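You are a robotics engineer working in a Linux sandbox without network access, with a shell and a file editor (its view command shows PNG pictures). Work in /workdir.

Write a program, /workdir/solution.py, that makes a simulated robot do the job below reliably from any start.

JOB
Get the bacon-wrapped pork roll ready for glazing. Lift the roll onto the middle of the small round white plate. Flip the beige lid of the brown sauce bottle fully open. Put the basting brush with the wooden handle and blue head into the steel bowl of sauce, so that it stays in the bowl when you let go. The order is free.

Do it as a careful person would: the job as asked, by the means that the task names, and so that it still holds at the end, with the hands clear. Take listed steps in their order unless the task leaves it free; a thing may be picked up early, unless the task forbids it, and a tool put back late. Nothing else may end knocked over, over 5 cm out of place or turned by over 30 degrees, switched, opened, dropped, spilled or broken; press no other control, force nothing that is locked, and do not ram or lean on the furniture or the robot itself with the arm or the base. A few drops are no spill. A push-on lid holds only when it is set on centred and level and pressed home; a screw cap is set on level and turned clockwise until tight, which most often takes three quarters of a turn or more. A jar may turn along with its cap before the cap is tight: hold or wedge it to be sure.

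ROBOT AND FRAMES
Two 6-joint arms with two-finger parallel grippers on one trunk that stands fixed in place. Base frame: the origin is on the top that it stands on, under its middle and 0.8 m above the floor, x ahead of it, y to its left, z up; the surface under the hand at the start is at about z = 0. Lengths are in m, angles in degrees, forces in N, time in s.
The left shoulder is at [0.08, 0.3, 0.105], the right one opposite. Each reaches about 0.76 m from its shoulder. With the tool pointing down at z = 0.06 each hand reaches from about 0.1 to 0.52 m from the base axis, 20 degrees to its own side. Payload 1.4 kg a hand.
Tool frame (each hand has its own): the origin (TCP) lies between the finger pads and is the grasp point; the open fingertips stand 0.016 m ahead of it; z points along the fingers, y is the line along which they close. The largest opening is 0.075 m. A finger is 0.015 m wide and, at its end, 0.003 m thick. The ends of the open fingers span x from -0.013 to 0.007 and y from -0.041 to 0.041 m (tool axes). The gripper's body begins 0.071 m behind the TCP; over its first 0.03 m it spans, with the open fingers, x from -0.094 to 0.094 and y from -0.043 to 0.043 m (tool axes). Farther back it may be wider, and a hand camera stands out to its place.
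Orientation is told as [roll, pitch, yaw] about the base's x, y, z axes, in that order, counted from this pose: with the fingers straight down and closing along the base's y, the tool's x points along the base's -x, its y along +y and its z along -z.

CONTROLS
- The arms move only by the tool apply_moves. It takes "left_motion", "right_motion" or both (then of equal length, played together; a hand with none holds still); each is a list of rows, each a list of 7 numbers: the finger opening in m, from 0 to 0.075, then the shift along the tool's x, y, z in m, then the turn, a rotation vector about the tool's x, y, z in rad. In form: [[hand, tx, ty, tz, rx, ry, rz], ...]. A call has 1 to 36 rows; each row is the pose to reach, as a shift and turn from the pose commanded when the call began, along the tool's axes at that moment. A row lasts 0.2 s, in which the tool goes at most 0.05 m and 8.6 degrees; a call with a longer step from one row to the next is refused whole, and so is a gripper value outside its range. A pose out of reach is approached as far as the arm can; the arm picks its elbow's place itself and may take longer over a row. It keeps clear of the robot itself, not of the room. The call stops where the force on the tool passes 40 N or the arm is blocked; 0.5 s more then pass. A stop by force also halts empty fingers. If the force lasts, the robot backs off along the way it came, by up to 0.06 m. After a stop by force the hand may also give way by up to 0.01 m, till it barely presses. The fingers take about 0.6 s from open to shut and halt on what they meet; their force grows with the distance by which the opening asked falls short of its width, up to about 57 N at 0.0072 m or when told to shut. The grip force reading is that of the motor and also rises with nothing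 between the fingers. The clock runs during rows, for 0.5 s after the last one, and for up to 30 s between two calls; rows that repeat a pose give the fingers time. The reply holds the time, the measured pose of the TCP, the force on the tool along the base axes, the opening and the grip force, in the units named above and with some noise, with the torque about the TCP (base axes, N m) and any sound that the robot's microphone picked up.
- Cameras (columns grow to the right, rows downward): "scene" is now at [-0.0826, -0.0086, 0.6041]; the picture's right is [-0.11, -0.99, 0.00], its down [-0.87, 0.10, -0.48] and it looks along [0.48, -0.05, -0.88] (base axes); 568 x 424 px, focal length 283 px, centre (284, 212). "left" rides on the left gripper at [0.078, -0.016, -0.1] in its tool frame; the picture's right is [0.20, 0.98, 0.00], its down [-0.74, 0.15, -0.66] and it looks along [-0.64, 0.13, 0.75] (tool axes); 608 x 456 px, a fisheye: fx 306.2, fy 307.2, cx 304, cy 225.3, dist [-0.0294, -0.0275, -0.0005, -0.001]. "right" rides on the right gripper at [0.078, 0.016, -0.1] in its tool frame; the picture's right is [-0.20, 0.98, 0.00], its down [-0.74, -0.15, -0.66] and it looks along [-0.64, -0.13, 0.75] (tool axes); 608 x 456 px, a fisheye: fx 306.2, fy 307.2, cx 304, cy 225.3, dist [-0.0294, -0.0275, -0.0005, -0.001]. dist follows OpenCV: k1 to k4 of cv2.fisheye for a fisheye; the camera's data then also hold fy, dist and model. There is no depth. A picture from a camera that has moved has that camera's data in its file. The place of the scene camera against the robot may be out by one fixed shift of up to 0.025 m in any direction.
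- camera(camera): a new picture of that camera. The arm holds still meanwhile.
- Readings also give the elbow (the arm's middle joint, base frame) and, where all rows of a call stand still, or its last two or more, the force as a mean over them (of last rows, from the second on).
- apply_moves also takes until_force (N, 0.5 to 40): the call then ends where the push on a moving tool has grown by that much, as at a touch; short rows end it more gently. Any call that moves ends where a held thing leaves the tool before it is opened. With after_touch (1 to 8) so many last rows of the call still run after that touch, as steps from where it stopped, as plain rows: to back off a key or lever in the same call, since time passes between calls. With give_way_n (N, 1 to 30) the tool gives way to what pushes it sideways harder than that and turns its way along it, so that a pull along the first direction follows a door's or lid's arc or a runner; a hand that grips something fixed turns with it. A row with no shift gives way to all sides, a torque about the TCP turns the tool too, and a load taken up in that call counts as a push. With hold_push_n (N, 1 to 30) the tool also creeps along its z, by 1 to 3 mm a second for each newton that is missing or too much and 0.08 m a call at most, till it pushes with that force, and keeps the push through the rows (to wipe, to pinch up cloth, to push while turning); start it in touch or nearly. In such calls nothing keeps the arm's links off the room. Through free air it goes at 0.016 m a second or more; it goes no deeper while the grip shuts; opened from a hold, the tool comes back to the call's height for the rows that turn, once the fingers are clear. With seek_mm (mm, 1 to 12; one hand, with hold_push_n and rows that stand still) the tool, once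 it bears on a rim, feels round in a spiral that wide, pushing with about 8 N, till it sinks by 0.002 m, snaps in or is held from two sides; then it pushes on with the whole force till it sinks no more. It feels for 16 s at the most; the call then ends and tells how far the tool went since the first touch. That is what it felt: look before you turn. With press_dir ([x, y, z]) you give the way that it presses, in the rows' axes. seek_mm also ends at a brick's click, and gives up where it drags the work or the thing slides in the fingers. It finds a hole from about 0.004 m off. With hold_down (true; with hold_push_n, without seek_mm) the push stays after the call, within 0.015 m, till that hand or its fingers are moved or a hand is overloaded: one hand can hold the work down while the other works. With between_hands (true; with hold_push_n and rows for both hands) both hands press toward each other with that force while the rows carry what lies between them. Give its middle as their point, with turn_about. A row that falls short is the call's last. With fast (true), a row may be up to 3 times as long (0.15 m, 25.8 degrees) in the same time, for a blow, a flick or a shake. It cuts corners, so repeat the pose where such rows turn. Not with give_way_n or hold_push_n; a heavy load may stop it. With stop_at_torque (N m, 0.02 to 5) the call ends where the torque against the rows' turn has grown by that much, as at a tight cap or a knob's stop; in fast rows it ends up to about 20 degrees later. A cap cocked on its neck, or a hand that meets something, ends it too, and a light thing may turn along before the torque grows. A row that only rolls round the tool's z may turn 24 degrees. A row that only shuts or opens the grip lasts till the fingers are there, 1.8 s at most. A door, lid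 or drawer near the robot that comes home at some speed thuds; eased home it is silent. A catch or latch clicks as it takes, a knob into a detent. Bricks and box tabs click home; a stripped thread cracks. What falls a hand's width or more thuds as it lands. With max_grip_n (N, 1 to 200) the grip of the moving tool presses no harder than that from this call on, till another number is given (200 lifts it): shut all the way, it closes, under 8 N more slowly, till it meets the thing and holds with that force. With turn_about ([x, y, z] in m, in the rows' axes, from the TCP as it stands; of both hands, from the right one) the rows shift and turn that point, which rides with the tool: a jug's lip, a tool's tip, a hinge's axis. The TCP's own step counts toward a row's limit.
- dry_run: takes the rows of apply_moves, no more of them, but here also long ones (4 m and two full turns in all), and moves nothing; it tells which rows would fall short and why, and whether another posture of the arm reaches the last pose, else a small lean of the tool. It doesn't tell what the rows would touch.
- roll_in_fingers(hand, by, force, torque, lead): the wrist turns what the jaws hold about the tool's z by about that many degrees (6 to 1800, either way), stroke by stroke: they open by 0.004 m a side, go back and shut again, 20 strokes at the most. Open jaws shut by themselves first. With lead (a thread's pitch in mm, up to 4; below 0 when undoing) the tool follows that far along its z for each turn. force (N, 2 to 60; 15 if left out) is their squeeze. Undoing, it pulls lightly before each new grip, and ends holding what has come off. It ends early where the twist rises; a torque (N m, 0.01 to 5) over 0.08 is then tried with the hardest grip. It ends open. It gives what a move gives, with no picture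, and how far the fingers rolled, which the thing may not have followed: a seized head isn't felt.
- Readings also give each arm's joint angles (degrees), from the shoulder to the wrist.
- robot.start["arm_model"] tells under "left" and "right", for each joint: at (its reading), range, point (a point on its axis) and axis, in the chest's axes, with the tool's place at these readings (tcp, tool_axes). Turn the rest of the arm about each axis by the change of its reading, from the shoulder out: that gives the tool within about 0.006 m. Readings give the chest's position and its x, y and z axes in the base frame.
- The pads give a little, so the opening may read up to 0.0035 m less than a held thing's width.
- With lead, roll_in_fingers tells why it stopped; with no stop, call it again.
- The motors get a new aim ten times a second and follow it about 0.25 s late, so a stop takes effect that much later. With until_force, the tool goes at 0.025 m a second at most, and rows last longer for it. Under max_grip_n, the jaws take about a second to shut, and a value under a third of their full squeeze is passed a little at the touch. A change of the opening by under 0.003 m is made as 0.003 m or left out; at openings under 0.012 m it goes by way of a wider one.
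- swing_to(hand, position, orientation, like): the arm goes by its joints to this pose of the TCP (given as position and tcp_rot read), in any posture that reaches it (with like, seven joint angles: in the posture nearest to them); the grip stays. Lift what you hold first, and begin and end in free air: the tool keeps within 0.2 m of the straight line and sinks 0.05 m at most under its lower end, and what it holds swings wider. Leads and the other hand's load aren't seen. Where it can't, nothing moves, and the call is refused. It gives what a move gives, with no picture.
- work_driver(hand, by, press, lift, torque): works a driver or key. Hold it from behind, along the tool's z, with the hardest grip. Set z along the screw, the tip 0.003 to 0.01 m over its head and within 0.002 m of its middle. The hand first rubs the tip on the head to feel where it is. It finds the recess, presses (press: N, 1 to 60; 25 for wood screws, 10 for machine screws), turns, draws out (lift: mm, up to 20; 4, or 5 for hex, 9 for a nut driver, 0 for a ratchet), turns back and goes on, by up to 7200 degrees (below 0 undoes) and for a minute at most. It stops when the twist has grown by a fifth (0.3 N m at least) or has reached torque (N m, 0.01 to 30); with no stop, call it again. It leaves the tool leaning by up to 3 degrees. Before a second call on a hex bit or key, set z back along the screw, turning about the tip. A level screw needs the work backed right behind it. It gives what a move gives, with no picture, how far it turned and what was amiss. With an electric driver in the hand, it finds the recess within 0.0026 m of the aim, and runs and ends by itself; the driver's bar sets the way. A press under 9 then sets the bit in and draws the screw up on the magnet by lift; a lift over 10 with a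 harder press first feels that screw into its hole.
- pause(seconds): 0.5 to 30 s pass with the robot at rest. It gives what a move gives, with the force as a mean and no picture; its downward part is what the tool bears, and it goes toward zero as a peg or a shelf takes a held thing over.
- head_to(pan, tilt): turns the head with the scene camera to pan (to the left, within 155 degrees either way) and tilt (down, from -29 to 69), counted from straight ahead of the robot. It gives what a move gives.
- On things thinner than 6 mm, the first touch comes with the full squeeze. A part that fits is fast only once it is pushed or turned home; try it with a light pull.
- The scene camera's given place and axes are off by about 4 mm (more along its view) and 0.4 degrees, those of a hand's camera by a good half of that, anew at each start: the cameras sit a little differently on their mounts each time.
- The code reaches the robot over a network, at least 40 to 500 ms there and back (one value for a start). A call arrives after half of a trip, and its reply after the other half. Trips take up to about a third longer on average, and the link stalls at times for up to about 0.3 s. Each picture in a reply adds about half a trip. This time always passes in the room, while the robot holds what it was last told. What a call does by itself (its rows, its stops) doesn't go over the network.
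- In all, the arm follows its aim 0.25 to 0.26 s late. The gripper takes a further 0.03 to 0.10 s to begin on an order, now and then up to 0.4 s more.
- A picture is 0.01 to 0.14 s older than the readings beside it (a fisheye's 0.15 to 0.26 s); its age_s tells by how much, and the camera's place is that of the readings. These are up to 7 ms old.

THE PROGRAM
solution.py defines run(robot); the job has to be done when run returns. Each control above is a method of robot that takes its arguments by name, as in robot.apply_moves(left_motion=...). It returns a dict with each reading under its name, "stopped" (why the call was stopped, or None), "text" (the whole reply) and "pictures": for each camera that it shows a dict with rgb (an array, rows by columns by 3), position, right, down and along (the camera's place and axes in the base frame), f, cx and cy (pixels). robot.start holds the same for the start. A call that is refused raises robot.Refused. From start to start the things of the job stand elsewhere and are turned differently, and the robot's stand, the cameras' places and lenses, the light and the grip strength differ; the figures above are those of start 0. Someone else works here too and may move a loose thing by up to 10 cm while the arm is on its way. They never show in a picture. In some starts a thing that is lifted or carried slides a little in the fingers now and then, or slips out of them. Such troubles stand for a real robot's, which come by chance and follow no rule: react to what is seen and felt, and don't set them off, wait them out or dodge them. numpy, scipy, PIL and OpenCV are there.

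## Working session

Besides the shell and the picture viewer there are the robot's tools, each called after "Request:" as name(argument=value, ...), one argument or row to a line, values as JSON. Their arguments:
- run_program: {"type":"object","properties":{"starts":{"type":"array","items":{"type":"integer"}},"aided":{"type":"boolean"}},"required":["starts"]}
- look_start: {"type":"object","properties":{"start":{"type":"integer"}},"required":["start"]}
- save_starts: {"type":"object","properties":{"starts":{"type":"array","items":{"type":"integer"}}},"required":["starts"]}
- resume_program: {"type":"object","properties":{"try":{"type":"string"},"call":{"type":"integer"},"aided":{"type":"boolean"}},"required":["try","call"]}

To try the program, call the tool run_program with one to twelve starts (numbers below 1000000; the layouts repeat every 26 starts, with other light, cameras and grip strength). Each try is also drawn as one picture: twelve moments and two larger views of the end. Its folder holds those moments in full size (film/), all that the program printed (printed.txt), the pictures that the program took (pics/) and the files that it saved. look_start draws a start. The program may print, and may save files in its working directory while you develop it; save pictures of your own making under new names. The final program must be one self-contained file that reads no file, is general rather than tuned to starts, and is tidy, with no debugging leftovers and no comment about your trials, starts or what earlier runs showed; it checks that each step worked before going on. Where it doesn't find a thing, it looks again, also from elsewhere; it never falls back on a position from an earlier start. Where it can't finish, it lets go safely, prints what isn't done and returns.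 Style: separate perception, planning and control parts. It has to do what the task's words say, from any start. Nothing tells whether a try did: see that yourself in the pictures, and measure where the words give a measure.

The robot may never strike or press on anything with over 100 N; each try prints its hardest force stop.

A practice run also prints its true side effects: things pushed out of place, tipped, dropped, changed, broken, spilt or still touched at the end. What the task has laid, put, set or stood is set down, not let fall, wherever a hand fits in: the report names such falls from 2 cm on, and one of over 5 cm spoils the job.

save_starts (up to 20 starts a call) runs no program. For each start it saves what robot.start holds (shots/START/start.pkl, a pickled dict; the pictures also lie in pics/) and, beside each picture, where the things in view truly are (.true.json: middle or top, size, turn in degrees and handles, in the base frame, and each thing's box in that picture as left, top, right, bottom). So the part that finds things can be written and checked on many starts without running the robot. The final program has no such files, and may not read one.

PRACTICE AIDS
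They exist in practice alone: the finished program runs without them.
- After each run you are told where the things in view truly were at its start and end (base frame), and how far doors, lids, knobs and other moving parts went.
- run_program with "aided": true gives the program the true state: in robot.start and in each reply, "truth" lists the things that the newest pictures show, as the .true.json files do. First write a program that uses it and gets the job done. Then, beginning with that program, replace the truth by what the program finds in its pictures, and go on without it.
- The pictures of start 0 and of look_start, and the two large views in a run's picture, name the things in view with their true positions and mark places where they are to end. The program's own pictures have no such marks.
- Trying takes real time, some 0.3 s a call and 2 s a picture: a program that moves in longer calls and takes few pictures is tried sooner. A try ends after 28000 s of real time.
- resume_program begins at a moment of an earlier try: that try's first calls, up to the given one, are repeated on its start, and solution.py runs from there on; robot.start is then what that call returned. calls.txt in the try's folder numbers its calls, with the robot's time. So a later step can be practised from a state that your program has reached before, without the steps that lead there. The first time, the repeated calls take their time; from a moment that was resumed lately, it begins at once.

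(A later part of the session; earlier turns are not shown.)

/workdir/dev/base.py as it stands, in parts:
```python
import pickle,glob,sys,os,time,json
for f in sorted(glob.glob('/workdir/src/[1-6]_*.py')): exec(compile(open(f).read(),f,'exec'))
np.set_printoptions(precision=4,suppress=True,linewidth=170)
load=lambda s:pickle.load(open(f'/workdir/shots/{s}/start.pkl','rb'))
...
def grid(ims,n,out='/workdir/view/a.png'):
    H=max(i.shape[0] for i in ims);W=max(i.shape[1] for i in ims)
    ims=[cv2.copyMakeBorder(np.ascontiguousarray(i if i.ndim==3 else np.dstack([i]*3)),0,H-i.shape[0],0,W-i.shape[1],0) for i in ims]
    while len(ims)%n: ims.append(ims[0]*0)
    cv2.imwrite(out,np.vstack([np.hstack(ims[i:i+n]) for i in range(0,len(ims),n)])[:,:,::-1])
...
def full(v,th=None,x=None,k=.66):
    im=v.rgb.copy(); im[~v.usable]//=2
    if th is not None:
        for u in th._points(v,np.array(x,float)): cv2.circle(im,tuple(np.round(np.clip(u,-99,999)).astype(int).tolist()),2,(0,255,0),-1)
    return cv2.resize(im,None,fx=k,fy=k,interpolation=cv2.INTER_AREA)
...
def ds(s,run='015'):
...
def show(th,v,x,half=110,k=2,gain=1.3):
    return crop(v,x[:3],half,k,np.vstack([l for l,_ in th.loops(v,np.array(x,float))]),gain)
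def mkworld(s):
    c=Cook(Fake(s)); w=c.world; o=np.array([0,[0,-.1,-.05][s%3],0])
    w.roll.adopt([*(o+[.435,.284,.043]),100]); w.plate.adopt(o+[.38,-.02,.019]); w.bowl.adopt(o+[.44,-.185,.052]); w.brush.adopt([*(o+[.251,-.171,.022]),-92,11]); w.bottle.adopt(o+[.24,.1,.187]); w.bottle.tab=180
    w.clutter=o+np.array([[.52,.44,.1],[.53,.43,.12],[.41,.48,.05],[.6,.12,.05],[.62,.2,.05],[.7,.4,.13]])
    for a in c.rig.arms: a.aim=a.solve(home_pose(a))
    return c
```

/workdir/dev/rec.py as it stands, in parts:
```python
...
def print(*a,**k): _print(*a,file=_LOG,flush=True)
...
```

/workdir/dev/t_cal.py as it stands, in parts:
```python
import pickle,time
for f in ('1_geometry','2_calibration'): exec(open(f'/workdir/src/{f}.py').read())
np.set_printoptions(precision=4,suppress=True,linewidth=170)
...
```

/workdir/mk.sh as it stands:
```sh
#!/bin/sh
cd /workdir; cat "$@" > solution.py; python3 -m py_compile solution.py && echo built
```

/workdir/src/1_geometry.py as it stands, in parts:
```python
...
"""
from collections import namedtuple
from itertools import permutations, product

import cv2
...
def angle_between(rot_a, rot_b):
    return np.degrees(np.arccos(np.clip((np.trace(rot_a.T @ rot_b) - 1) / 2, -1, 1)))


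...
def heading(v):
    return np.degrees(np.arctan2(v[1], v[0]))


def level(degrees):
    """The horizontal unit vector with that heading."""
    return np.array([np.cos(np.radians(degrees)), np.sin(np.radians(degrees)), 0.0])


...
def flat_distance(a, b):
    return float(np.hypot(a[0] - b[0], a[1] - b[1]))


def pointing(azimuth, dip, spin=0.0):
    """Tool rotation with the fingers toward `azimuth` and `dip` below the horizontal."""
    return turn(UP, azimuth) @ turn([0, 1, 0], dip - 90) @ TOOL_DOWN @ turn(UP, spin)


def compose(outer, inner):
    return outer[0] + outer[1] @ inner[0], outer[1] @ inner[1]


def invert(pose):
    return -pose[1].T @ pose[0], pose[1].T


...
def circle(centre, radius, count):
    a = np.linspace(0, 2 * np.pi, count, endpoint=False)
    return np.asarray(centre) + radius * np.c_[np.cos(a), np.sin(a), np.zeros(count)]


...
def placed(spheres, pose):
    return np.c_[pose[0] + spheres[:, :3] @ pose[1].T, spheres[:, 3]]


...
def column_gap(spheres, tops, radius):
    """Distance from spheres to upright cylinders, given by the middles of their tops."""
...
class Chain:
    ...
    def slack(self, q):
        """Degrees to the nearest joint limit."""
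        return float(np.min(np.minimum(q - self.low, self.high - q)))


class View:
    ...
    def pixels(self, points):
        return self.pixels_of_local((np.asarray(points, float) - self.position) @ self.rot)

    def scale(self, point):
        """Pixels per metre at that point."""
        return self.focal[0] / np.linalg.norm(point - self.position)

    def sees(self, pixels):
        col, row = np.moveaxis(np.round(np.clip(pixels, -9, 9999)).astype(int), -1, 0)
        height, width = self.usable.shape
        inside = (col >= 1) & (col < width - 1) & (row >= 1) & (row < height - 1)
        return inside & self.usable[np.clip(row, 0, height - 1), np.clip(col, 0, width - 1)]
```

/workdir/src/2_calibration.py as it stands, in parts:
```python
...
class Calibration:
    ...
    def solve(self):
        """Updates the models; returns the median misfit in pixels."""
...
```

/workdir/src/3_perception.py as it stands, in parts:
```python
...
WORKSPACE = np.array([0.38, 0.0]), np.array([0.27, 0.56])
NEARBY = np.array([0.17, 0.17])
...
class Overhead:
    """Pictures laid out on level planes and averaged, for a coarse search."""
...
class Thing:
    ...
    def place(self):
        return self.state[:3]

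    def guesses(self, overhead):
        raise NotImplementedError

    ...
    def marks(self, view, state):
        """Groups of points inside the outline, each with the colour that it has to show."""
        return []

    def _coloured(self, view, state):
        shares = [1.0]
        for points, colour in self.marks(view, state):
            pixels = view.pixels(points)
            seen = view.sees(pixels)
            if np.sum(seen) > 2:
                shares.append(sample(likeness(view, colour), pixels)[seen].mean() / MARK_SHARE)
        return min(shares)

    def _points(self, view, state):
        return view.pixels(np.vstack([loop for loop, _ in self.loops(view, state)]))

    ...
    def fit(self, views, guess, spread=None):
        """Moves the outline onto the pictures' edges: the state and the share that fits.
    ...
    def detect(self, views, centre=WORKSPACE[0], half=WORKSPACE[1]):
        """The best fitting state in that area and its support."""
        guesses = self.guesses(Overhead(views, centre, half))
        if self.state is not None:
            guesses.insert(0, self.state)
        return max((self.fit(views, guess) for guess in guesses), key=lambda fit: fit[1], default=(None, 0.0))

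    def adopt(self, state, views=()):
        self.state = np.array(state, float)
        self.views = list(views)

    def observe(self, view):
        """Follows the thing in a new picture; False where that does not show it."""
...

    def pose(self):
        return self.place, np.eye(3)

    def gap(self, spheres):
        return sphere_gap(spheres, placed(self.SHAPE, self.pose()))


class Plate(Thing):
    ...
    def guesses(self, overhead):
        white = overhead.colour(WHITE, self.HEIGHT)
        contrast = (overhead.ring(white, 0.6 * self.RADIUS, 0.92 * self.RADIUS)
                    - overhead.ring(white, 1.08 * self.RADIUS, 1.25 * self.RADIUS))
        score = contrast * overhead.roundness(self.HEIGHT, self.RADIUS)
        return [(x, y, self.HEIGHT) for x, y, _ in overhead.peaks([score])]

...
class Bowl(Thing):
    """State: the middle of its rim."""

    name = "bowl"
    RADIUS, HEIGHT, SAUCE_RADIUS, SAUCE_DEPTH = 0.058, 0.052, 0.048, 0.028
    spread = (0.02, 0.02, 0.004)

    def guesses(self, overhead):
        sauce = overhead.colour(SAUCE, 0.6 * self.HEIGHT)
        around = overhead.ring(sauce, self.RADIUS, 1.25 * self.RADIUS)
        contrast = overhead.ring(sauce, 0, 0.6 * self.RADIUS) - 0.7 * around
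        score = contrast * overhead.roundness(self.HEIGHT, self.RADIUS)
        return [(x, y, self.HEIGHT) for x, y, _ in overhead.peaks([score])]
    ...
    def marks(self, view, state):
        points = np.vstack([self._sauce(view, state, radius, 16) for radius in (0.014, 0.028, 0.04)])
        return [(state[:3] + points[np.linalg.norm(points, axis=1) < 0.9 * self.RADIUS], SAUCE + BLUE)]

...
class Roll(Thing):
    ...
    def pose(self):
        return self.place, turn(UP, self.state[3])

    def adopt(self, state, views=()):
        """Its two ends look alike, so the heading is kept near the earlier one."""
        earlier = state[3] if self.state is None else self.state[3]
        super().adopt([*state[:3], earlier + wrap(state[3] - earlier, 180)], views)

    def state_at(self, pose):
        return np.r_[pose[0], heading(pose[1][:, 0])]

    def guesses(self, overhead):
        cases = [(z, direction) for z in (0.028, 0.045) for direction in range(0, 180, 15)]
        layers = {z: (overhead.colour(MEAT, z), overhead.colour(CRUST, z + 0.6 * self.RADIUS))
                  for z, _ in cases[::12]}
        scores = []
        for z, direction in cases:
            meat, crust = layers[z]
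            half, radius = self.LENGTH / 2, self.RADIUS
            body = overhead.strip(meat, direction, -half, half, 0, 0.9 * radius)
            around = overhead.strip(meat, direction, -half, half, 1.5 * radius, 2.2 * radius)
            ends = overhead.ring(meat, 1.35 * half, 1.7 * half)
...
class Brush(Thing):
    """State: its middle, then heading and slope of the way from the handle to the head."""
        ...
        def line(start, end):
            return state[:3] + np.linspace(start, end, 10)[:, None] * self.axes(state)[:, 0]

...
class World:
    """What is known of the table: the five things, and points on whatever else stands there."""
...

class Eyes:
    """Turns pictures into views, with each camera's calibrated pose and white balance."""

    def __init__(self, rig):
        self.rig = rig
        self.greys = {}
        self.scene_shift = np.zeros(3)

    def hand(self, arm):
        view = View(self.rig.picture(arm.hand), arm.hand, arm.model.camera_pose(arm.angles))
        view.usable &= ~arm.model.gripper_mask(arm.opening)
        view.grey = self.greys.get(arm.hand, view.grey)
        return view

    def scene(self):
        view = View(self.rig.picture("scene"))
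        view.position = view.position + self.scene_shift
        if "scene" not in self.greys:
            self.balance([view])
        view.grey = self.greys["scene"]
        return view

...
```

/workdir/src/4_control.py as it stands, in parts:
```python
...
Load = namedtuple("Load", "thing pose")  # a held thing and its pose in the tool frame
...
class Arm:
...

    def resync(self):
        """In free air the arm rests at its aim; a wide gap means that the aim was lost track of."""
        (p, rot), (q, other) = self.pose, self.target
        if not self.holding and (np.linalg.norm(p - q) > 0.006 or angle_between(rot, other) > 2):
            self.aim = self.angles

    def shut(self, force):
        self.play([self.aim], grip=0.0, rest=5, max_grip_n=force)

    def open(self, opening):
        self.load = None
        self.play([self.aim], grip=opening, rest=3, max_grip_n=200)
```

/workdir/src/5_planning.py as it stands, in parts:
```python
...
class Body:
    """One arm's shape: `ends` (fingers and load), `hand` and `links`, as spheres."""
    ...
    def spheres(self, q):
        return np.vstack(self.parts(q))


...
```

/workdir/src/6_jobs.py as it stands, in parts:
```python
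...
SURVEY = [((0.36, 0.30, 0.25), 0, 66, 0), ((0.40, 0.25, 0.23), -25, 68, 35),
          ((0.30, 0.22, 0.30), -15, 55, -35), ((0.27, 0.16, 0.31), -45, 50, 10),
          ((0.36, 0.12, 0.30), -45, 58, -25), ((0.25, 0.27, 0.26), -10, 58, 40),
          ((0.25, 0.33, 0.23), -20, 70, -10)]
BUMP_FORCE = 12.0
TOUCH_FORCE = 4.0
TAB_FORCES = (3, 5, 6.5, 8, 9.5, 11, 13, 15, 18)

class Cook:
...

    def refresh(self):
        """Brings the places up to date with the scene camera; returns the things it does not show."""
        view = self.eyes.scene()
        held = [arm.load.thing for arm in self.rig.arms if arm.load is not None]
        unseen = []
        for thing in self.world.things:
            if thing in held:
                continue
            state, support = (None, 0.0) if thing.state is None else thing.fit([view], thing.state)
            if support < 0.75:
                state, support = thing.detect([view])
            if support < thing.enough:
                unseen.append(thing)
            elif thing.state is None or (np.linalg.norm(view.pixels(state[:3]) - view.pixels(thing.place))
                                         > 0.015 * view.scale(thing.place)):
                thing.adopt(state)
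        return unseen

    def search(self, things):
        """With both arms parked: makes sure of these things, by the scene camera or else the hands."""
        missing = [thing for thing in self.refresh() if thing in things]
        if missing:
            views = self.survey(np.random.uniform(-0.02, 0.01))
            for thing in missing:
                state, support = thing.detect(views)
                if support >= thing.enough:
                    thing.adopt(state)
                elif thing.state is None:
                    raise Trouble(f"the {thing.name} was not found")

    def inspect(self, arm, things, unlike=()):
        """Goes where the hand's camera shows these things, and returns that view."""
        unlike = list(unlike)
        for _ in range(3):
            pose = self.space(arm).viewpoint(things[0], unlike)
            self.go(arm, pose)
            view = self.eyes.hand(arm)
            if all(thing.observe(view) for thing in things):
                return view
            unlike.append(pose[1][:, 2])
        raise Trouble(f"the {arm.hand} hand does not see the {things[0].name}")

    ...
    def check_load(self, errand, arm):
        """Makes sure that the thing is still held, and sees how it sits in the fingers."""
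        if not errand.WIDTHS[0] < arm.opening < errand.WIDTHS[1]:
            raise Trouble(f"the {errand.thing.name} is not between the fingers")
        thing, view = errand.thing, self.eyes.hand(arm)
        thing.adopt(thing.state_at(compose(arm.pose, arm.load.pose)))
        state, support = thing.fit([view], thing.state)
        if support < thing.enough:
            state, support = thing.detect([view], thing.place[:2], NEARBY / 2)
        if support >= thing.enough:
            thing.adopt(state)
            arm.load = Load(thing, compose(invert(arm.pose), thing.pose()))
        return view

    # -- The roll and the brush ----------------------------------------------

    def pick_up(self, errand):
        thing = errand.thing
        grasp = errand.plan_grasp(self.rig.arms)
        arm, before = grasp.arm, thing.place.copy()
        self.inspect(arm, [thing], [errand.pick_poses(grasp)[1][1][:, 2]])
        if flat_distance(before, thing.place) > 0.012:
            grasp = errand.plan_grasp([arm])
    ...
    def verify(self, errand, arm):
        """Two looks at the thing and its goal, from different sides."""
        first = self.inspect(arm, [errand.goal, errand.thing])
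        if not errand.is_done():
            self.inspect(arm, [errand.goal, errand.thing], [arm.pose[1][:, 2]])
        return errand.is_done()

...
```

View /workdir/view/a.png

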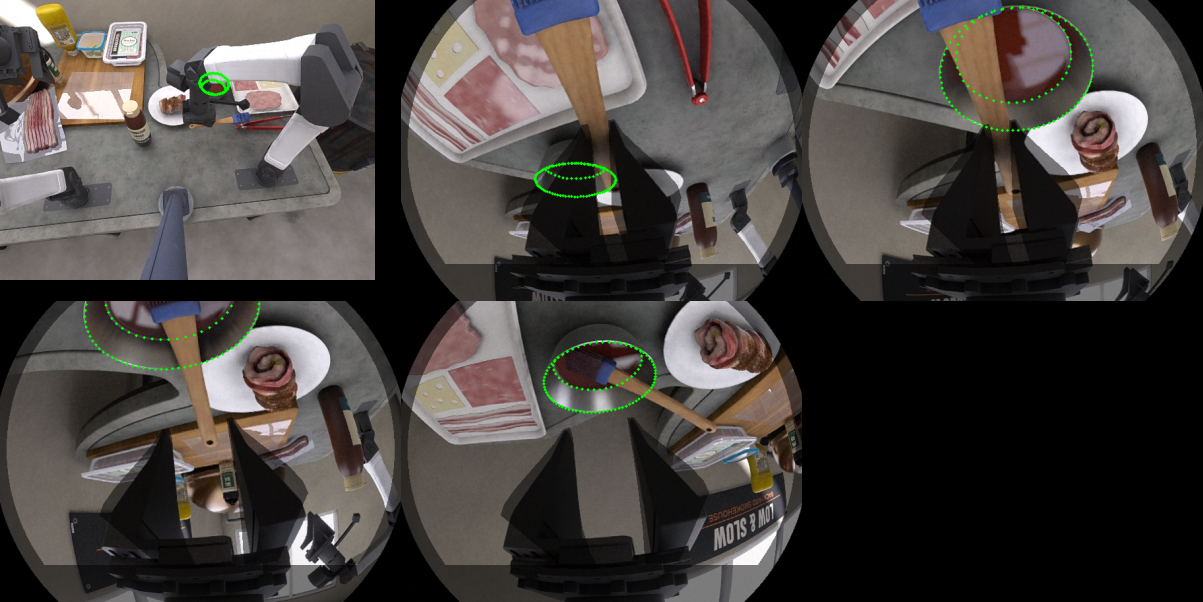

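```bash
cd /workdir && sed -i 's/SAUCE_DEPTH = 0.058, 0.052, 0.048, 0.028/SAUCE_DEPTH = 0.058, 0.052, 0.05, 0.03/' src/3_perception.py && cat > dev/t11.py <<'E'
exec(open('/workdir/dev/base.py').read())
W=World(); B=W.bowl; ims=[]; F=[]
for s in FULL:
    V,S,T=ds(s); st,su=B.detect(V); 
    for v in V+[S]:
        g=B.guesses(Overhead([v],*WORKSPACE)); F+=[(su,x,v,s) for x,su in [B.fit([v],x) for x in g] if flat_distance(x,st)>.045 and su>.55]
F.sort(key=lambda f:-f[0]); print(len(F))
for su,x,v,s in F[:18]:
    print(s,v.camera,x,round(su,2),round(np.linalg.norm(x-v.position),2),end=' | '); ims.append(show(B,v,x,60,2))
grid(ims,6)
E
python3 dev/t11.py
```

```text
89
9 left [ 0.4604 -0.2507  0.0564] 0.81 0.58 | 3 right [0.6013 0.1062 0.0455] 0.77 0.63 | 3 left [0.6562 0.1658 0.0283] 0.76 0.42 | 12 left [0.494  0.5421 0.0461] 0.73 0.41 | 3 left [0.6132 0.1695 0.0487] 0.73 0.52 | 8 left [0.5989 0.1208 0.0479] 0.71 0.5 | 8 left [0.5786 0.134  0.0598] 0.71 0.36 | 5 left [0.6148 0.1223 0.0438] 0.71 0.52 | 12 left [0.6106 0.1525 0.0466] 0.7 0.52 | 9 left [0.6099 0.1605 0.0443] 0.7 0.52 | 6 left [ 0.2269 -0.5295  0.0551] 0.69 0.79 | 8 left [ 0.3506 -0.3151  0.038 ] 0.69 0.67 | 5 left [0.5864 0.1369 0.0575] 0.68 0.38 | 6 left [0.5931 0.1608 0.0502] 0.68 0.35 | 9 left [ 0.2356 -0.4014  0.0506] 0.68 0.52 | 9 right [0.4647 0.4761 0.0455] 0.68 0.69 | 12 right [0.6089 0.0919 0.0432] 0.68 0.63 | 5 left [0.6137 0.1167 0.036 ] 0.67 0.38 | 
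```

View /workdir/view/a.png

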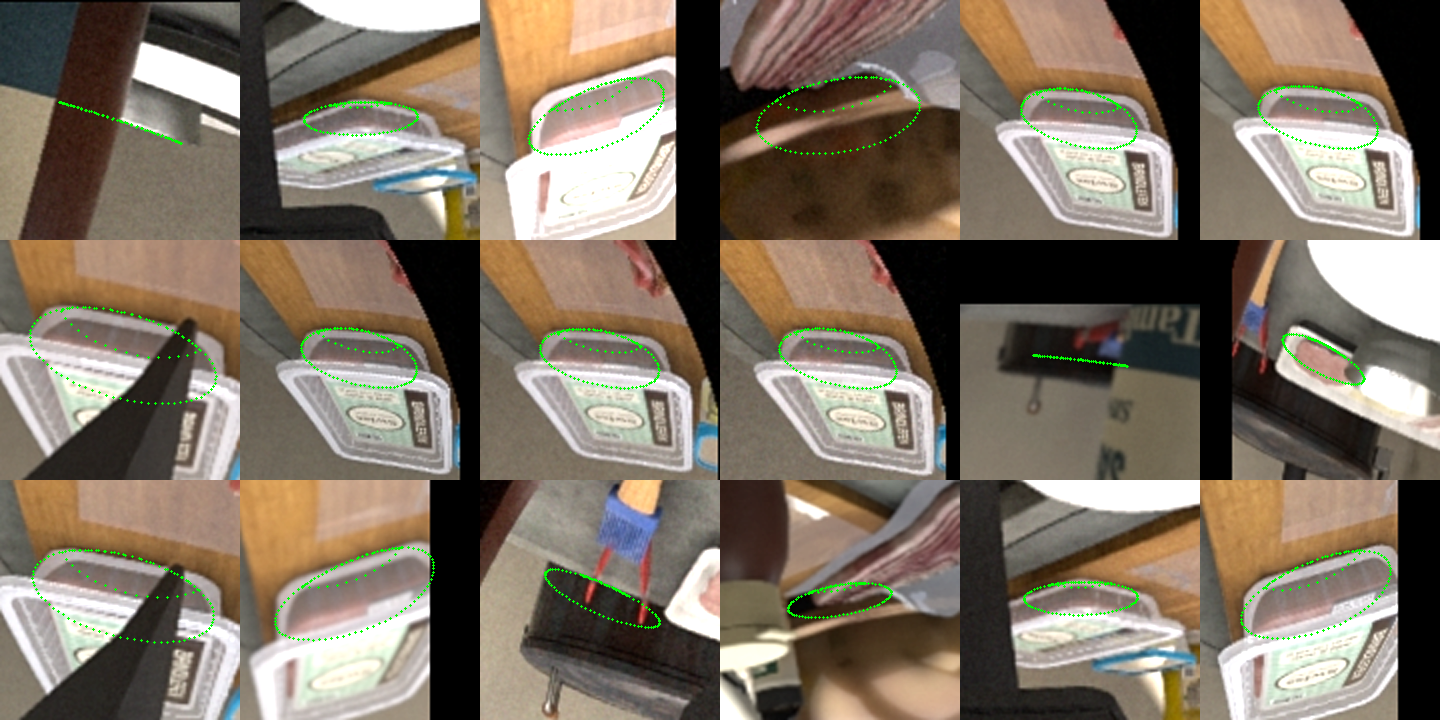

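```bash
cd /workdir && cat > dev/ed.py <<'E'
def sub(path,a,b,n=1):
    path='/workdir/src/'+{1:'1_geometry',2:'2_calibration',3:'3_perception',4:'4_control',5:'5_planning',6:'6_jobs'}[path]+'.py'
    s=open(path).read(); assert s.count(a)==n,(path,a,s.count(a)); open(path,'w').write(s.replace(a,b))
def between(path,a,b,new):
    path='/workdir/src/'+{1:'1_geometry',2:'2_calibration',3:'3_perception',4:'4_control',5:'5_planning',6:'6_jobs'}[path]+'.py'
    s=open(path).read(); assert s.count(a)==1,(a,s.count(a)); i=s.index(a); j=s.index(b,i); open(path,'w').write(s[:i]+new+s[j:])
E
python3 - <<'E'
exec(open('/workdir/dev/ed.py').read())
sub(3,'''    def gap(self, spheres):
        return column_gap(spheres, self.place, self.RADIUS + 0.002)
''','''    def _coloured(self, view, state):
        """From a low angle too little of the sauce shows to tell the bowl by."""
        return super()._coloured(view, state) * min(1.0, len(self.marks(view, state)[0][0]) / 28)

    def gap(self, spheres):
        return column_gap(spheres, self.place, self.RADIUS + 0.002)
''')
sub(3,'''SAUCE_DEPTH = 0.058, 0.052, 0.05, 0.03
    spread = (0.02, 0.02, 0.004)
''','''SAUCE_DEPTH = 0.058, 0.052, 0.05, 0.03
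    spread = (0.02, 0.02, 0.004)
    enough = 0.65
''')
sub(1,"from collections import namedtuple\n","from collections import namedtuple\nfrom copy import copy\n")
sub(1,'''        return inside & self.usable[np.clip(row, 0, height - 1), np.clip(col, 0, width - 1)]
''','''        return inside & self.usable[np.clip(row, 0, height - 1), np.clip(col, 0, width - 1)]

    def without(self, spheres):
        """The same view, less what these spheres cover."""
        covered = np.zeros(self.usable.shape, np.uint8)
        for sphere in spheres[(spheres[:, :3] - self.position) @ self.rot[:, 2] > 0.03]:
            col, row = np.round(self.pixels(sphere[:3])).astype(int).tolist()
            cv2.circle(covered, (col, row), int(2 + 1.25 * sphere[3] * self.scale(sphere[:3])), 1, -1)
        view = copy(self)
        view.usable = self.usable & (covered == 0)
        return view
''')
E
cat >> dev/t11.py <<'E'
c=mkworld(0); v=lv('016_start0',28); v29=lv('016_start0',27); a=c.rig.arms[1]; cal=None
sp=np.vstack([Body(a,.016).spheres(v29.d['q']),Body(c.rig.arms[0],.075).spheres(c.rig.arms[0].aim)])
v31=lv('016_start0',31); Br=Brush(); Br.adopt([0.441,-0.2161,0.0904,-100.1486,-11.3064]); w=v31.without(placed(Br.SHAPE,Br.pose()))
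print(B.fit([w],[0.4268,-0.1932,0.0524]),B.fit([v.without(sp)],[0.4268,-0.1932,0.0524]),B.detect([v.without(sp)]))
grid([full(v.without(sp),k=1),full(w,k=1)],2)
E
python3 dev/t11.py
```

```text
12
3 left [0.4208 0.2914 0.0384] 0.67 0.25 | 9 right [ 0.53   -0.3129  0.0574] 0.66 0.45 | 5 scene [0.4047 0.2161 0.0448] 0.62 0.78 | 9 left [0.6079 0.153  0.0622] 0.61 0.46 | 9 left [0.6162 0.1352 0.056 ] 0.6 0.53 | 3 left [0.6181 0.1484 0.0575] 0.59 0.53 | 12 left [0.6195 0.1225 0.062 ] 0.59 0.52 | 8 right [ 0.5055 -0.3603  0.0582] 0.58 0.43 | 6 right [ 0.56   -0.3085  0.048 ] 0.58 0.48 | 3 scene [0.4146 0.2631 0.0458] 0.56 0.79 | 5 left [0.4227 0.2391 0.0376] 0.56 0.4 | 8 scene [0.41   0.2366 0.049 ] 0.56 0.78 | (array([ 0.4265, -0.1936,  0.0528]), 0.948051948051948) (array([ 0.4268, -0.1932,  0.0524]), 0.0) (array([0.6107, 0.139 , 0.0635]), 0.5982142857142857)
```

View /workdir/view/a.png

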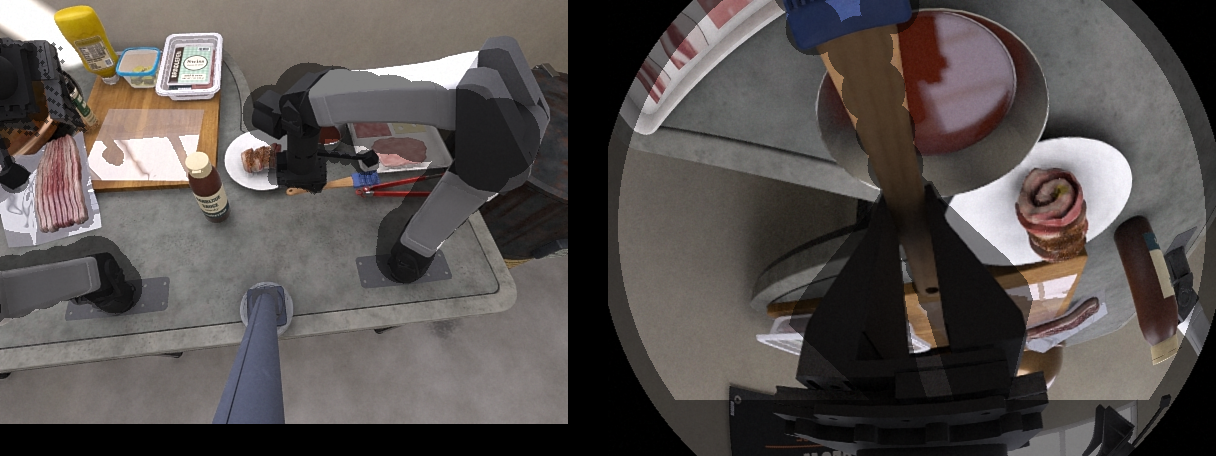

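```bash
cd /workdir && python3 - <<'E'
exec(open('/workdir/dev/ed.py').read())
sub(3,"    enough = 0.65\n","    enough = 0.7\n")
sub(3,'''    def pose(self):
        return self.place, np.eye(3)
''','''    def observe_held(self, view):
        """Follows the thing as it slides in the fingers; False where that changes nothing."""
        state, support = self.fit([view], self.state)
        if support < self.enough:
            state, support = self.detect([view], self.place[:2], NEARBY / 2)
        if support >= self.enough:
            self.adopt(state)
        return support >= self.enough

    def observe_from_afar(self, view):
        """As `observe`, all over the table; a known place is kept unless the picture gainsays it."""
        state, support = None, 0.0
        if self.state is not None:
            if view.sees(self._points(view, self.state)).mean() < 0.4:
                return False
            state, support = self.fit([view], self.state)
        if support < 0.75:
            state, support = self.detect([view])
        if support < self.enough:
            return False
        if self.state is None or (np.linalg.norm(view.pixels(state[:3]) - view.pixels(self.place))
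                                  > 0.015 * view.scale(self.place)):
            self.adopt(state)
        return True

    def pose(self):
        return self.place, np.eye(3)
''')
sub(3,'''        return np.r_[pose[0], heading(pose[1][:, 0])]

''','''        return np.r_[pose[0], heading(pose[1][:, 0])]

    def observe_held(self, view):
        """Between the jaws it can only slide along or sink, and too little shows to measure finely."""
        ways = np.array([[*(0.015 * level(self.state[3])), 0], [0, 0, 0.004, 0]])
        state, support = self.fit([view], self.state, ways)
        slid = support >= self.enough and flat_distance(state, self.place) > 0.008
        if slid:
            self.adopt(state)
        return slid

''')
between(4,'''    def resync(self):''','''    def shut(self''','''    def resync(self):
        """In free air the arm rests near its aim, so the readings correct the reckoned aim."""
        (p, rot), (q, other) = self.pose, self.target
        lost = not self.holding and (np.linalg.norm(p - q) > 0.006 or angle_between(rot, other) > 2)
        self.aim = self.aim + (1.0 if lost else 0.35) * (self.angles - self.aim)

''')
sub(6,"TAB_FORCES = (3, 5, 6.5, 8, 9.5, 11, 13, 15, 18)","TAB_FORCES = (3, 6, 8, 9.5, 11, 13, 15, 17, 19, 21, 24)")
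between(6,'''    def refresh(self):''','''    def search(self''','''    def refresh(self):
        """Brings the places up to date with the scene camera; returns the things it does not show."""
        arms = self.rig.arms
        view = self.eyes.scene().without(
            np.vstack([Body(arm, arm.opening, arm.load).spheres(arm.angles) for arm in arms]))
        held = [arm.load.thing for arm in arms if arm.load is not None]
        return [thing for thing in self.world.things if thing not in held and not thing.observe_from_afar(view)]

''')
sub(6,'''            view = self.eyes.hand(arm)
            if all(thing.observe(view) for thing in things):''','''            view = past_load(arm, self.eyes.hand(arm))
            if all(thing.observe(view) for thing in things):''')
between(6,'''        state, support = thing.fit([view], thing.state)
        if support < thing.enough:
            state, support = thing.detect([view], thing.place[:2], NEARBY / 2)''','''    # -- The roll and the brush''','''        if thing.observe_held(view):
            arm.load = Load(thing, compose(invert(arm.pose), thing.pose()))
        return past_load(arm, view)

''')
sub(6,'''        arm.load = Load(thing, compose(invert(arm.pose), thing.pose()))
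        arm.line(lifted)''','''        place, _ = compose(invert(arm.pose), thing.pose())
        arm.load = Load(thing, (place * [1, 0, 1], grasp.pose[1].T))  # the jaws centre and square it
        arm.line(lifted)''')
sub(6,'''        first = self.inspect(arm, [errand.goal, errand.thing])''','''        self.inspect(arm, [errand.goal, errand.thing])''')
sub(3,'''class Eyes:''','''def past_load(arm, view):
    """The hand's view, less what it holds."""
    if arm.load is None:
        return view
    return view.without(placed(arm.load.thing.SHAPE, compose(arm.pose, arm.load.pose)))


class Eyes:''')
E
cat > dev/t11.py <<'E'
exec(open('/workdir/dev/base.py').read())
c=mkworld(0)
for a in c.rig.arms:
  for (x,y,z),az,dip,spin in SURVEY+[((.40,.25,.22),-25,70,35),((.25,.33,.22),-20,72,-10),((0.40,0.25,0.23),-25,64,35),((0.25,0.33,0.23),-20,66,-10),((0.36, 0.30, 0.25), 0, 62, 0)]:
    o=[]
    for off in (-.02,0,.01):
        q=a.solve((np.array([x+off,y*a.side,z]),pointing(az*a.side,dip,spin*a.side)),slack=-99); o.append(None if q is None else round(a.chain.slack(q),1))
    print(a.hand,(x,y,z),az,dip,spin,o)
E
python3 dev/t11.py
```

```text
left (0.36, 0.3, 0.25) 0 66 0 [7.6, 7.8, 7.8]
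left (0.4, 0.25, 0.23) -25 68 35 [10.5, 10.1, 9.7]
left (0.3, 0.22, 0.3) -15 55 -35 [6.5, 7.9, 8.5]
left (0.27, 0.16, 0.31) -45 50 10 [9.1, 10.0, 10.4]
left (0.36, 0.12, 0.3) -45 58 -25 [3.5, 2.2, 1.3]
left (0.25, 0.27, 0.26) -10 58 40 [5.4, 7.9, 9.0]
left (0.25, 0.33, 0.23) -20 70 -10 [-0.6, 1.3, 2.1]
left (0.4, 0.25, 0.22) -25 70 35 [10.5, 10.0, 9.6]
left (0.25, 0.33, 0.22) -20 72 -10 [0.4, 2.2, 2.9]
left (0.4, 0.25, 0.23) -25 64 35 [15.5, 15.4, 15.2]
left (0.25, 0.33, 0.23) -20 66 -10 [1.7, 3.8, 4.8]
left (0.36, 0.3, 0.25) 0 62 0 [12.3, 12.8, 13.0]
right (0.36, 0.3, 0.25) 0 66 0 [7.6, 7.8, 7.8]
right (0.4, 0.25, 0.23) -25 68 35 [10.5, 10.1, 9.7]
right (0.3, 0.22, 0.3) -15 55 -35 [6.5, 7.9, 8.5]
right (0.27, 0.16, 0.31) -45 50 10 [9.1, 10.0, 10.4]
right (0.36, 0.12, 0.3) -45 58 -25 [3.5, 2.2, 1.3]
right (0.25, 0.27, 0.26) -10 58 40 [5.4, 7.9, 9.0]
right (0.25, 0.33, 0.23) -20 70 -10 [-0.6, 1.3, 2.1]
right (0.4, 0.25, 0.22) -25 70 35 [10.5, 10.0, 9.6]
right (0.25, 0.33, 0.22) -20 72 -10 [0.4, 2.2, 2.9]
right (0.4, 0.25, 0.23) -25 64 35 [15.5, 15.4, 15.2]
right (0.25, 0.33, 0.23) -20 66 -10 [1.6, 3.8, 4.8]
right (0.36, 0.3, 0.25) 0 62 0 [12.3, 12.8, 13.0]
```

```bash
cd /workdir && python3 - <<'E'
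exec(open('/workdir/dev/ed.py').read())
sub(6,"((0.36, 0.12, 0.30), -45, 58, -25)","((0.36, 0.12, 0.30), -45, 55, -25)")
sub(6,"((0.25, 0.33, 0.23), -20, 70, -10)","((0.265, 0.33, 0.225), -20, 66, -10)")
E
./mk.sh src/[1-6]_*.py dev/log.py
```

```text
built
```

Request:
run_program(
  starts=[1,2],
  aided=true,
)

```text
start 1: the program ran to its end; ended at 195 s after 124 calls; force stops 0; side effects: none; picture: runs/017_start1/film.png
truly, at the start (base frame, m): bacon-wrapped pork roll middle [0.438, 0.184, 0.043]; side plate top [0.38, -0.12, 0.006], turned -90.0 degrees; sauce flip lid middle [0.239, 0.0, 0.191], turned to -0.0 degrees (shut 0.0, open 150.0); pastry brush middle [0.251, -0.271, 0.022], turned -92.0 degrees; steel sauce bowl middle [0.44, -0.285, 0.026], turned -90.0 degrees; slab of sliced bacon middle [0.354, 0.374, 0.026]; black sifter cap middle [0.542, 0.348, 0.145], turned -90.0 degrees; barbecue rub shaker middle [0.542, 0.348, 0.086], turned -90.0 degrees; bacon wrapper middle [0.346, 0.398, 0.018], its own corners [[0.187, 0.44, 0.023], [0.229, 0.268, 0.0], [0.525, 0.365, 0.02], [0.382, 0.496, 0.07]], 99% lying open; clear zip bag middle [0.466, 0.187, 0.02], its own corners [[0.355, 0.335, 0.02], [0.329, 0.063, 0.02], [0.578, 0.039, 0.02], [0.604, 0.311, 0.02]], 100% lying open; ham slice middle [0.487, -0.437, 0.003], its own corners [[0.437, -0.387, 0.003], [0.437, -0.487, 0.003], [0.537, -0.487, 0.003], [0.537, -0.387, 0.003]], 100% lying open; side plate middle [0.38, -0.12, 0.01], turned -90.0 degrees; pounded pork cutlet middle [0.376, -0.486, 0.007]; white prep tray middle [0.485, -0.49, 0.008], turned -90.0 degrees; bamboo cutting board middle [0.59, 0.187, 0.01], turned -92.0 degrees; tongs middle [0.268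, -0.486, 0.015], turned -90.0 degrees
truly, at the end (base frame, m): bacon-wrapped pork roll middle [0.376, -0.122, 0.029]; side plate top [0.38, -0.12, 0.006], turned -90.0 degrees; sauce flip lid middle [0.281, 0.001, 0.195], turned to 150.0 degrees (shut 0.0, open 150.0); pastry brush middle [0.437, -0.229, 0.058], turned -88.0 degrees; steel sauce bowl middle [0.44, -0.285, 0.026], turned -90.0 degrees; slab of sliced bacon middle [0.354, 0.374, 0.026]; bacon wrapper middle [0.346, 0.398, 0.018], its own corners [[0.187, 0.44, 0.023], [0.229, 0.268, 0.0], [0.525, 0.365, 0.02], [0.382, 0.496, 0.07]], 99% lying open; shaker flap middle [0.539, 0.342, 0.167], turned to 62.0 degrees (shut 0.0, open 130.0); black sifter cap middle [0.542, 0.348, 0.145], turned -90.0 degrees; tongs middle [0.268, -0.486, 0.015], turned -90.0 degrees; pounded pork cutlet middle [0.376, -0.486, 0.007]; barbecue rub shaker middle [0.542, 0.348, 0.086], turned -90.0 degrees; clear zip bag middle [0.466, 0.187, 0.02], its own corners [[0.355, 0.336, 0.02], [0.328, 0.063, 0.02], [0.576, 0.038, 0.02], [0.604, 0.31, 0.02]], 100% lying open; side plate middle [0.38, -0.12, 0.01], turned -90.0 degrees; ham slice middle [0.487, -0.437, 0.003], its own corners [[0.437, -0.387, 0.003], [0.437, -0.487, 0.003], [0.537, -0.487, 0.003], [0.537, -0.387, 0.003]], 100% lying open; barbecue sauce bottle middle [0.239, 0.0, 0.093], turned -89.0 degrees
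truly, parts that move: sauce flip lid turns from 0 (shut) to 150 (open) degrees: -0 at the start, -0 to 150 on the way, 150 at the end; shaker flap turns from 0 (shut) to 130 (open) degrees: 62 at the start, 62 to 62 on the way, 62 at the end
All three steps are done.

start 2: the program ran to its end; ended at 193 s after 121 calls; force stops 0; side effects: none; picture: runs/017_start2/film.png
truly, at the start (base frame, m): bacon-wrapped pork roll middle [0.438, 0.234, 0.043]; side plate top [0.38, -0.07, 0.006], turned -90.0 degrees; sauce flip lid middle [0.239, 0.05, 0.191], turned to -0.0 degrees (shut 0.0, open 150.0); pastry brush middle [0.251, -0.221, 0.022], turned -92.0 degrees; steel sauce bowl middle [0.44, -0.235, 0.026], turned -90.0 degrees; clear zip bag middle [0.466, 0.237, 0.02], its own corners [[0.355, 0.385, 0.02], [0.329, 0.113, 0.02], [0.578, 0.089, 0.02], [0.604, 0.361, 0.02]], 100% lying open; slab of sliced bacon middle [0.354, 0.424, 0.026]; black sifter cap middle [0.542, 0.398, 0.145], turned -90.0 degrees; ham slice middle [0.487, -0.387, 0.003], its own corners [[0.437, -0.337, 0.003], [0.437, -0.437, 0.003], [0.537, -0.437, 0.003], [0.537, -0.337, 0.003]], 100% lying open; barbecue rub shaker middle [0.542, 0.398, 0.086], turned -90.0 degrees; pounded pork cutlet middle [0.376, -0.436, 0.007]; bacon wrapper middle [0.346, 0.448, 0.018], its own corners [[0.187, 0.49, 0.023], [0.229, 0.318, 0.0], [0.525, 0.415, 0.02], [0.382, 0.546, 0.07]], 99% lying open; white prep tray middle [0.485, -0.44, 0.008], turned -90.0 degrees; tongs middle [0.268, -0.436, 0.015], turned -90.0 degrees; bamboo cutting board middle [0.59, 0.237, 0.01], turned -92.0 degrees; Swiss cheese slice middle [0.487, -0.495, 0.003], its own corners [[0.442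, -0.45, 0.003], [0.442, -0.54, 0.003], [0.532, -0.54, 0.003], [0.532, -0.45, 0.003]], 100% lying open
truly, at the end (base frame, m): bacon-wrapped pork roll middle [0.379, -0.074, 0.029]; side plate top [0.38, -0.07, 0.006], turned -90.0 degrees; sauce flip lid middle [0.281, 0.051, 0.195], turned to 150.0 degrees (shut 0.0, open 150.0); pastry brush middle [0.44, -0.18, 0.058], turned -89.0 degrees; steel sauce bowl middle [0.44, -0.235, 0.026], turned -90.0 degrees; slab of sliced bacon middle [0.354, 0.424, 0.026]; tongs middle [0.268, -0.436, 0.015], turned -90.0 degrees; bacon wrapper middle [0.346, 0.448, 0.018], its own corners [[0.187, 0.49, 0.023], [0.229, 0.318, 0.0], [0.525, 0.415, 0.02], [0.382, 0.546, 0.07]], 99% lying open; shaker flap middle [0.539, 0.392, 0.167], turned to 62.0 degrees (shut 0.0, open 130.0); pounded pork cutlet middle [0.376, -0.436, 0.007]; black sifter cap middle [0.542, 0.398, 0.145], turned -90.0 degrees; barbecue sauce bottle middle [0.24, 0.05, 0.093], turned -90.0 degrees; clear zip bag middle [0.466, 0.237, 0.02], its own corners [[0.355, 0.385, 0.02], [0.328, 0.113, 0.02], [0.577, 0.088, 0.02], [0.604, 0.361, 0.02]], 100% lying open; barbecue rub shaker middle [0.542, 0.398, 0.086], turned -90.0 degrees; ham slice middle [0.487, -0.387, 0.003], its own corners [[0.437, -0.337, 0.003], [0.437, -0.437, 0.003], [0.537, -0.437, 0.003], [0.537, -0.337, 0.003]], 100% lying open; white prep tray middle [0.485, -0.44, 0.008], turned -90.0 degrees
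truly, parts that move: sauce flip lid turns from 0 (shut) to 150 (open) degrees: -0 at the start, -0 to 150 on the way, 150 at the end; shaker flap turns from 0 (shut) to 130 (open) degrees: 62 at the start, 62 to 62 on the way, 62 at the end
All three steps are done.
```

View /workdir/runs/017_start1/film.png

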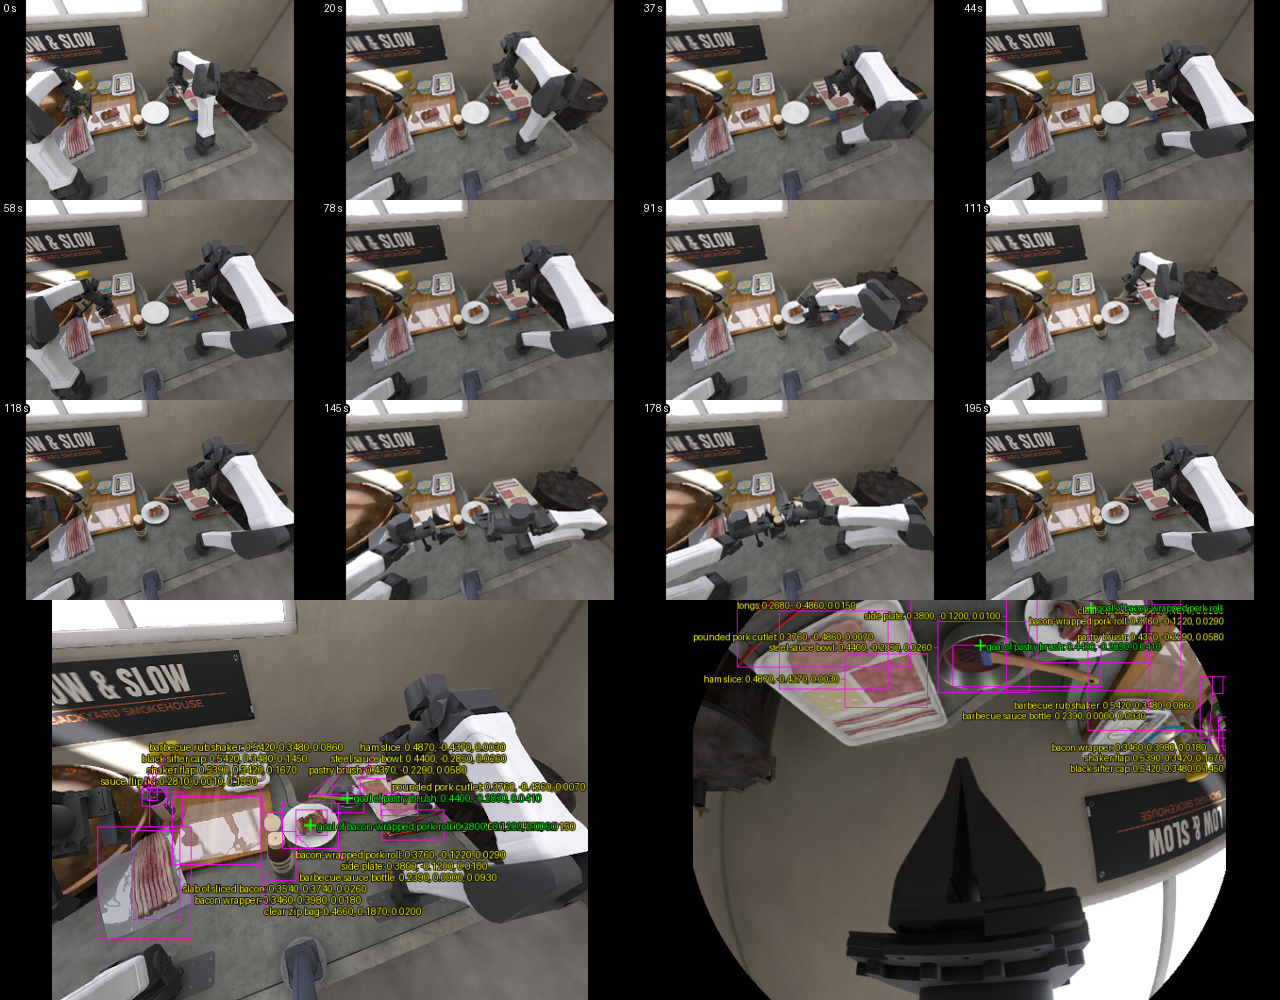

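```bash
cd /workdir; grep -E "TROUBLE|plan_|verify|hold_bottle|find_|solve|press" runs/017_start[12]/log.txt | cut -d/ -f2- | cut -c8-210
```

```text
rt1/log.txt:   solve 0.42 59 [ 0.5  0.9 -0.9  1.5 -1.   0.3 -2.1  1.5  3.1] [-1.4  0.8  0.9  2.2  0.2  3.6  3.5  1.6 -5.2]
rt1/log.txt:   plan_grasp left (180, 65, 0) 0.075
rt1/log.txt:   plan_drop 100
rt1/log.txt:   verify True 0.0064
rt1/log.txt:   plan_grasp right (180, 80, 0.033) 0.045
rt1/log.txt:   plan_drop 270
rt1/log.txt:   verify True 0.0569
rt1/log.txt:   find_tab True 177.0
rt1/log.txt:#92 l t136 cpu0.2 go<hold_bottle n9 aim [0.225 0.047 0.141] err [ 2.2  0.4 -0.9] F [-0.6, -0.6, 1.9] w 0.075 
rt1/log.txt:#93 r t140 cpu0.0 shut<hold_bottle n1 aim [ 0.27 -0.32  0.26] err [-0.1 -0.1  0.1] F [0.0, 0.4, 1.5] w 0.0003 
rt1/log.txt:#94 r t145 cpu0.1 go<hold_bottle n19 aim [ 0.177 -0.07   0.242] err [ 0.9  1.2 -1.1] F [-2.2, -0.3, 1.3] w 0.0003 
rt1/log.txt:#96 l t146 cpu0.1 settle<hold_bottle n1 aim [0.224 0.046 0.142] err [ 1.1 -0.4 -0.7] F [1.9, 0.1, -2.0] w 0.075 
rt1/log.txt:#97 l t149 cpu0.0 feel<hold_bottle n12 aim [ 0.233 -0.009  0.129] err [-1.7 -0.3 -1.1] F [-0.4, 3.0, -1.0] w 0.075 
rt1/log.txt:#98 l t151 cpu0.0 shut<hold_bottle n1 aim [ 0.233 -0.009  0.129] err [-0.3 -0.5 -0.4] F [2.3, -1.6, 0.0] w 0.0609 
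rt1/log.txt:   hold_bottle left -80 -0.22 70 14
rt1/log.txt:   find_lid True 2.0
rt1/log.txt:#100 l t153 cpu0.2 press<snap_lid n4 aim [ 0.229 -0.002  0.112] err [ 4.8 -6.6 15.4] F [-1.2, 1.4, 5.4] w 0.0609 
rt1/log.txt:#107 r t162 cpu0.0 press<snap_lid n4 aim [ 0.206 -0.02   0.195] err [-2.1  0.7 -6.7] F [-0.6, 0.0, -3.4] w 0.0 
rt1/log.txt:#108 r t163 cpu0.0 press<snap_lid n3 aim [ 0.207 -0.019  0.207] err [ -3.3   0.3 -17. ] F [-0.1, -0.4, -1.1] w 0.0 
rt1/log.txt:#109 r t164 cpu0.0 press<snap_lid n2 aim [ 0.208 -0.018  0.215] err [ -3.2  -0.3 -23.7] F [0.2, 1.3, -6.5] w 0.0 
rt1/log.txt:#110 r t166 cpu0.0 press<snap_lid n2 aim [ 0.209 -0.018  0.22 ] err [ -3.4  -0.6 -29.1] F [-2.2, 1.9, -4.1] w 0.0 
rt1/log.txt:#111 r t167 cpu0.0 press<snap_lid n2 aim [ 0.21  -0.018  0.226] err [-1.3  0.8 -5.2] F [-0.2, 0.3, -1.1] w 0.0003 
rt1/log.txt:   find_lid True 40.0
rt1/log.txt:   find_lid True 150.0
rt1/log.txt:   find_lid True 148.0
rt2/log.txt:   solve 0.41 62 [ 1.   1.2 -0.6 -0.9  1.   0.4 -0.2  0.8 -2.3] [-0.9  0.9  0.4  0.5  0.8 -5.  -0.9 -0.3  1.4]
rt2/log.txt:   plan_grasp left (180, 65, 0) 0.075
rt2/log.txt:   plan_drop 100
rt2/log.txt:   verify True 0.0019
rt2/log.txt:   plan_grasp right (180, 80, 0.033) 0.045
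rt2/log.txt:   plan_drop 270
rt2/log.txt:   verify True 0.0569
rt2/log.txt:   find_tab True 178.0
rt2/log.txt:#92 l t136 cpu0.3 go<hold_bottle n9 aim [0.23  0.098 0.137] err [ 1.9 -0.4  0.2] F [-0.3, 0.3, 0.9] w 0.075 
rt2/log.txt:#93 r t140 cpu0.0 shut<hold_bottle n1 aim [ 0.271 -0.32   0.26 ] err [0.2 0.3 0.4] F [0.3, 0.0, -0.5] w 0.0 
rt2/log.txt:#94 r t144 cpu0.1 go<hold_bottle n19 aim [ 0.189 -0.019  0.238] err [-1.4 -0.2 -1. ] F [-1.1, -0.9, -0.4] w 0.0 
rt2/log.txt:#96 l t146 cpu0.1 settle<hold_bottle n1 aim [0.229 0.098 0.138] err [ 2.3 -0.5  0.9] F [1.6, -1.5, -0.1] w 0.075 
rt2/log.txt:#97 l t147 cpu0.0 settle<hold_bottle n1 aim [0.228 0.098 0.137] err [ 1.9 -0.8  1.2] F [1.4, 0.9, 1.2] w 0.075 
rt2/log.txt:#98 l t150 cpu0.0 feel<hold_bottle n12 aim [0.243 0.045 0.124] err [-0.2 -0.5 -1.7] F [-0.4, 2.6, -0.6] w 0.075 
rt2/log.txt:#99 l t152 cpu0.0 shut<hold_bottle n1 aim [0.243 0.045 0.124] err [ 0.8 -0.8  0.1] F [1.0, 0.4, 0.9] w 0.0613 
rt2/log.txt:   hold_bottle left -74 -0.22 70 14
rt2/log.txt:   find_lid True 2.0
rt2/log.txt:#101 l t154 cpu0.2 press<snap_lid n4 aim [0.238 0.05  0.107] err [ 5.3 -5.7 15. ] F [0.3, 1.2, 6.0] w 0.0613 
rt2/log.txt:#106 r t161 cpu0.0 press<snap_lid n4 aim [0.214 0.035 0.198] err [ -3.6   0.6 -10.6] F [0.5, 0.4, -4.7] w 0.0 
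rt2/log.txt:#107 r t162 cpu0.0 press<snap_lid n3 aim [0.216 0.036 0.21 ] err [ -5.1  -0.6 -21. ] F [0.4, 1.4, -6.9] w 0.0 
rt2/log.txt:#108 r t164 cpu0.0 press<snap_lid n2 aim [0.217 0.037 0.218] err [-1.3  0.1 -5. ] F [-1.1, 0.5, -1.1] w 0.0 
rt2/log.txt:   find_lid True 34.0
rt2/log.txt:   find_lid True 152.0
rt2/log.txt:   find_lid True 150.0
```

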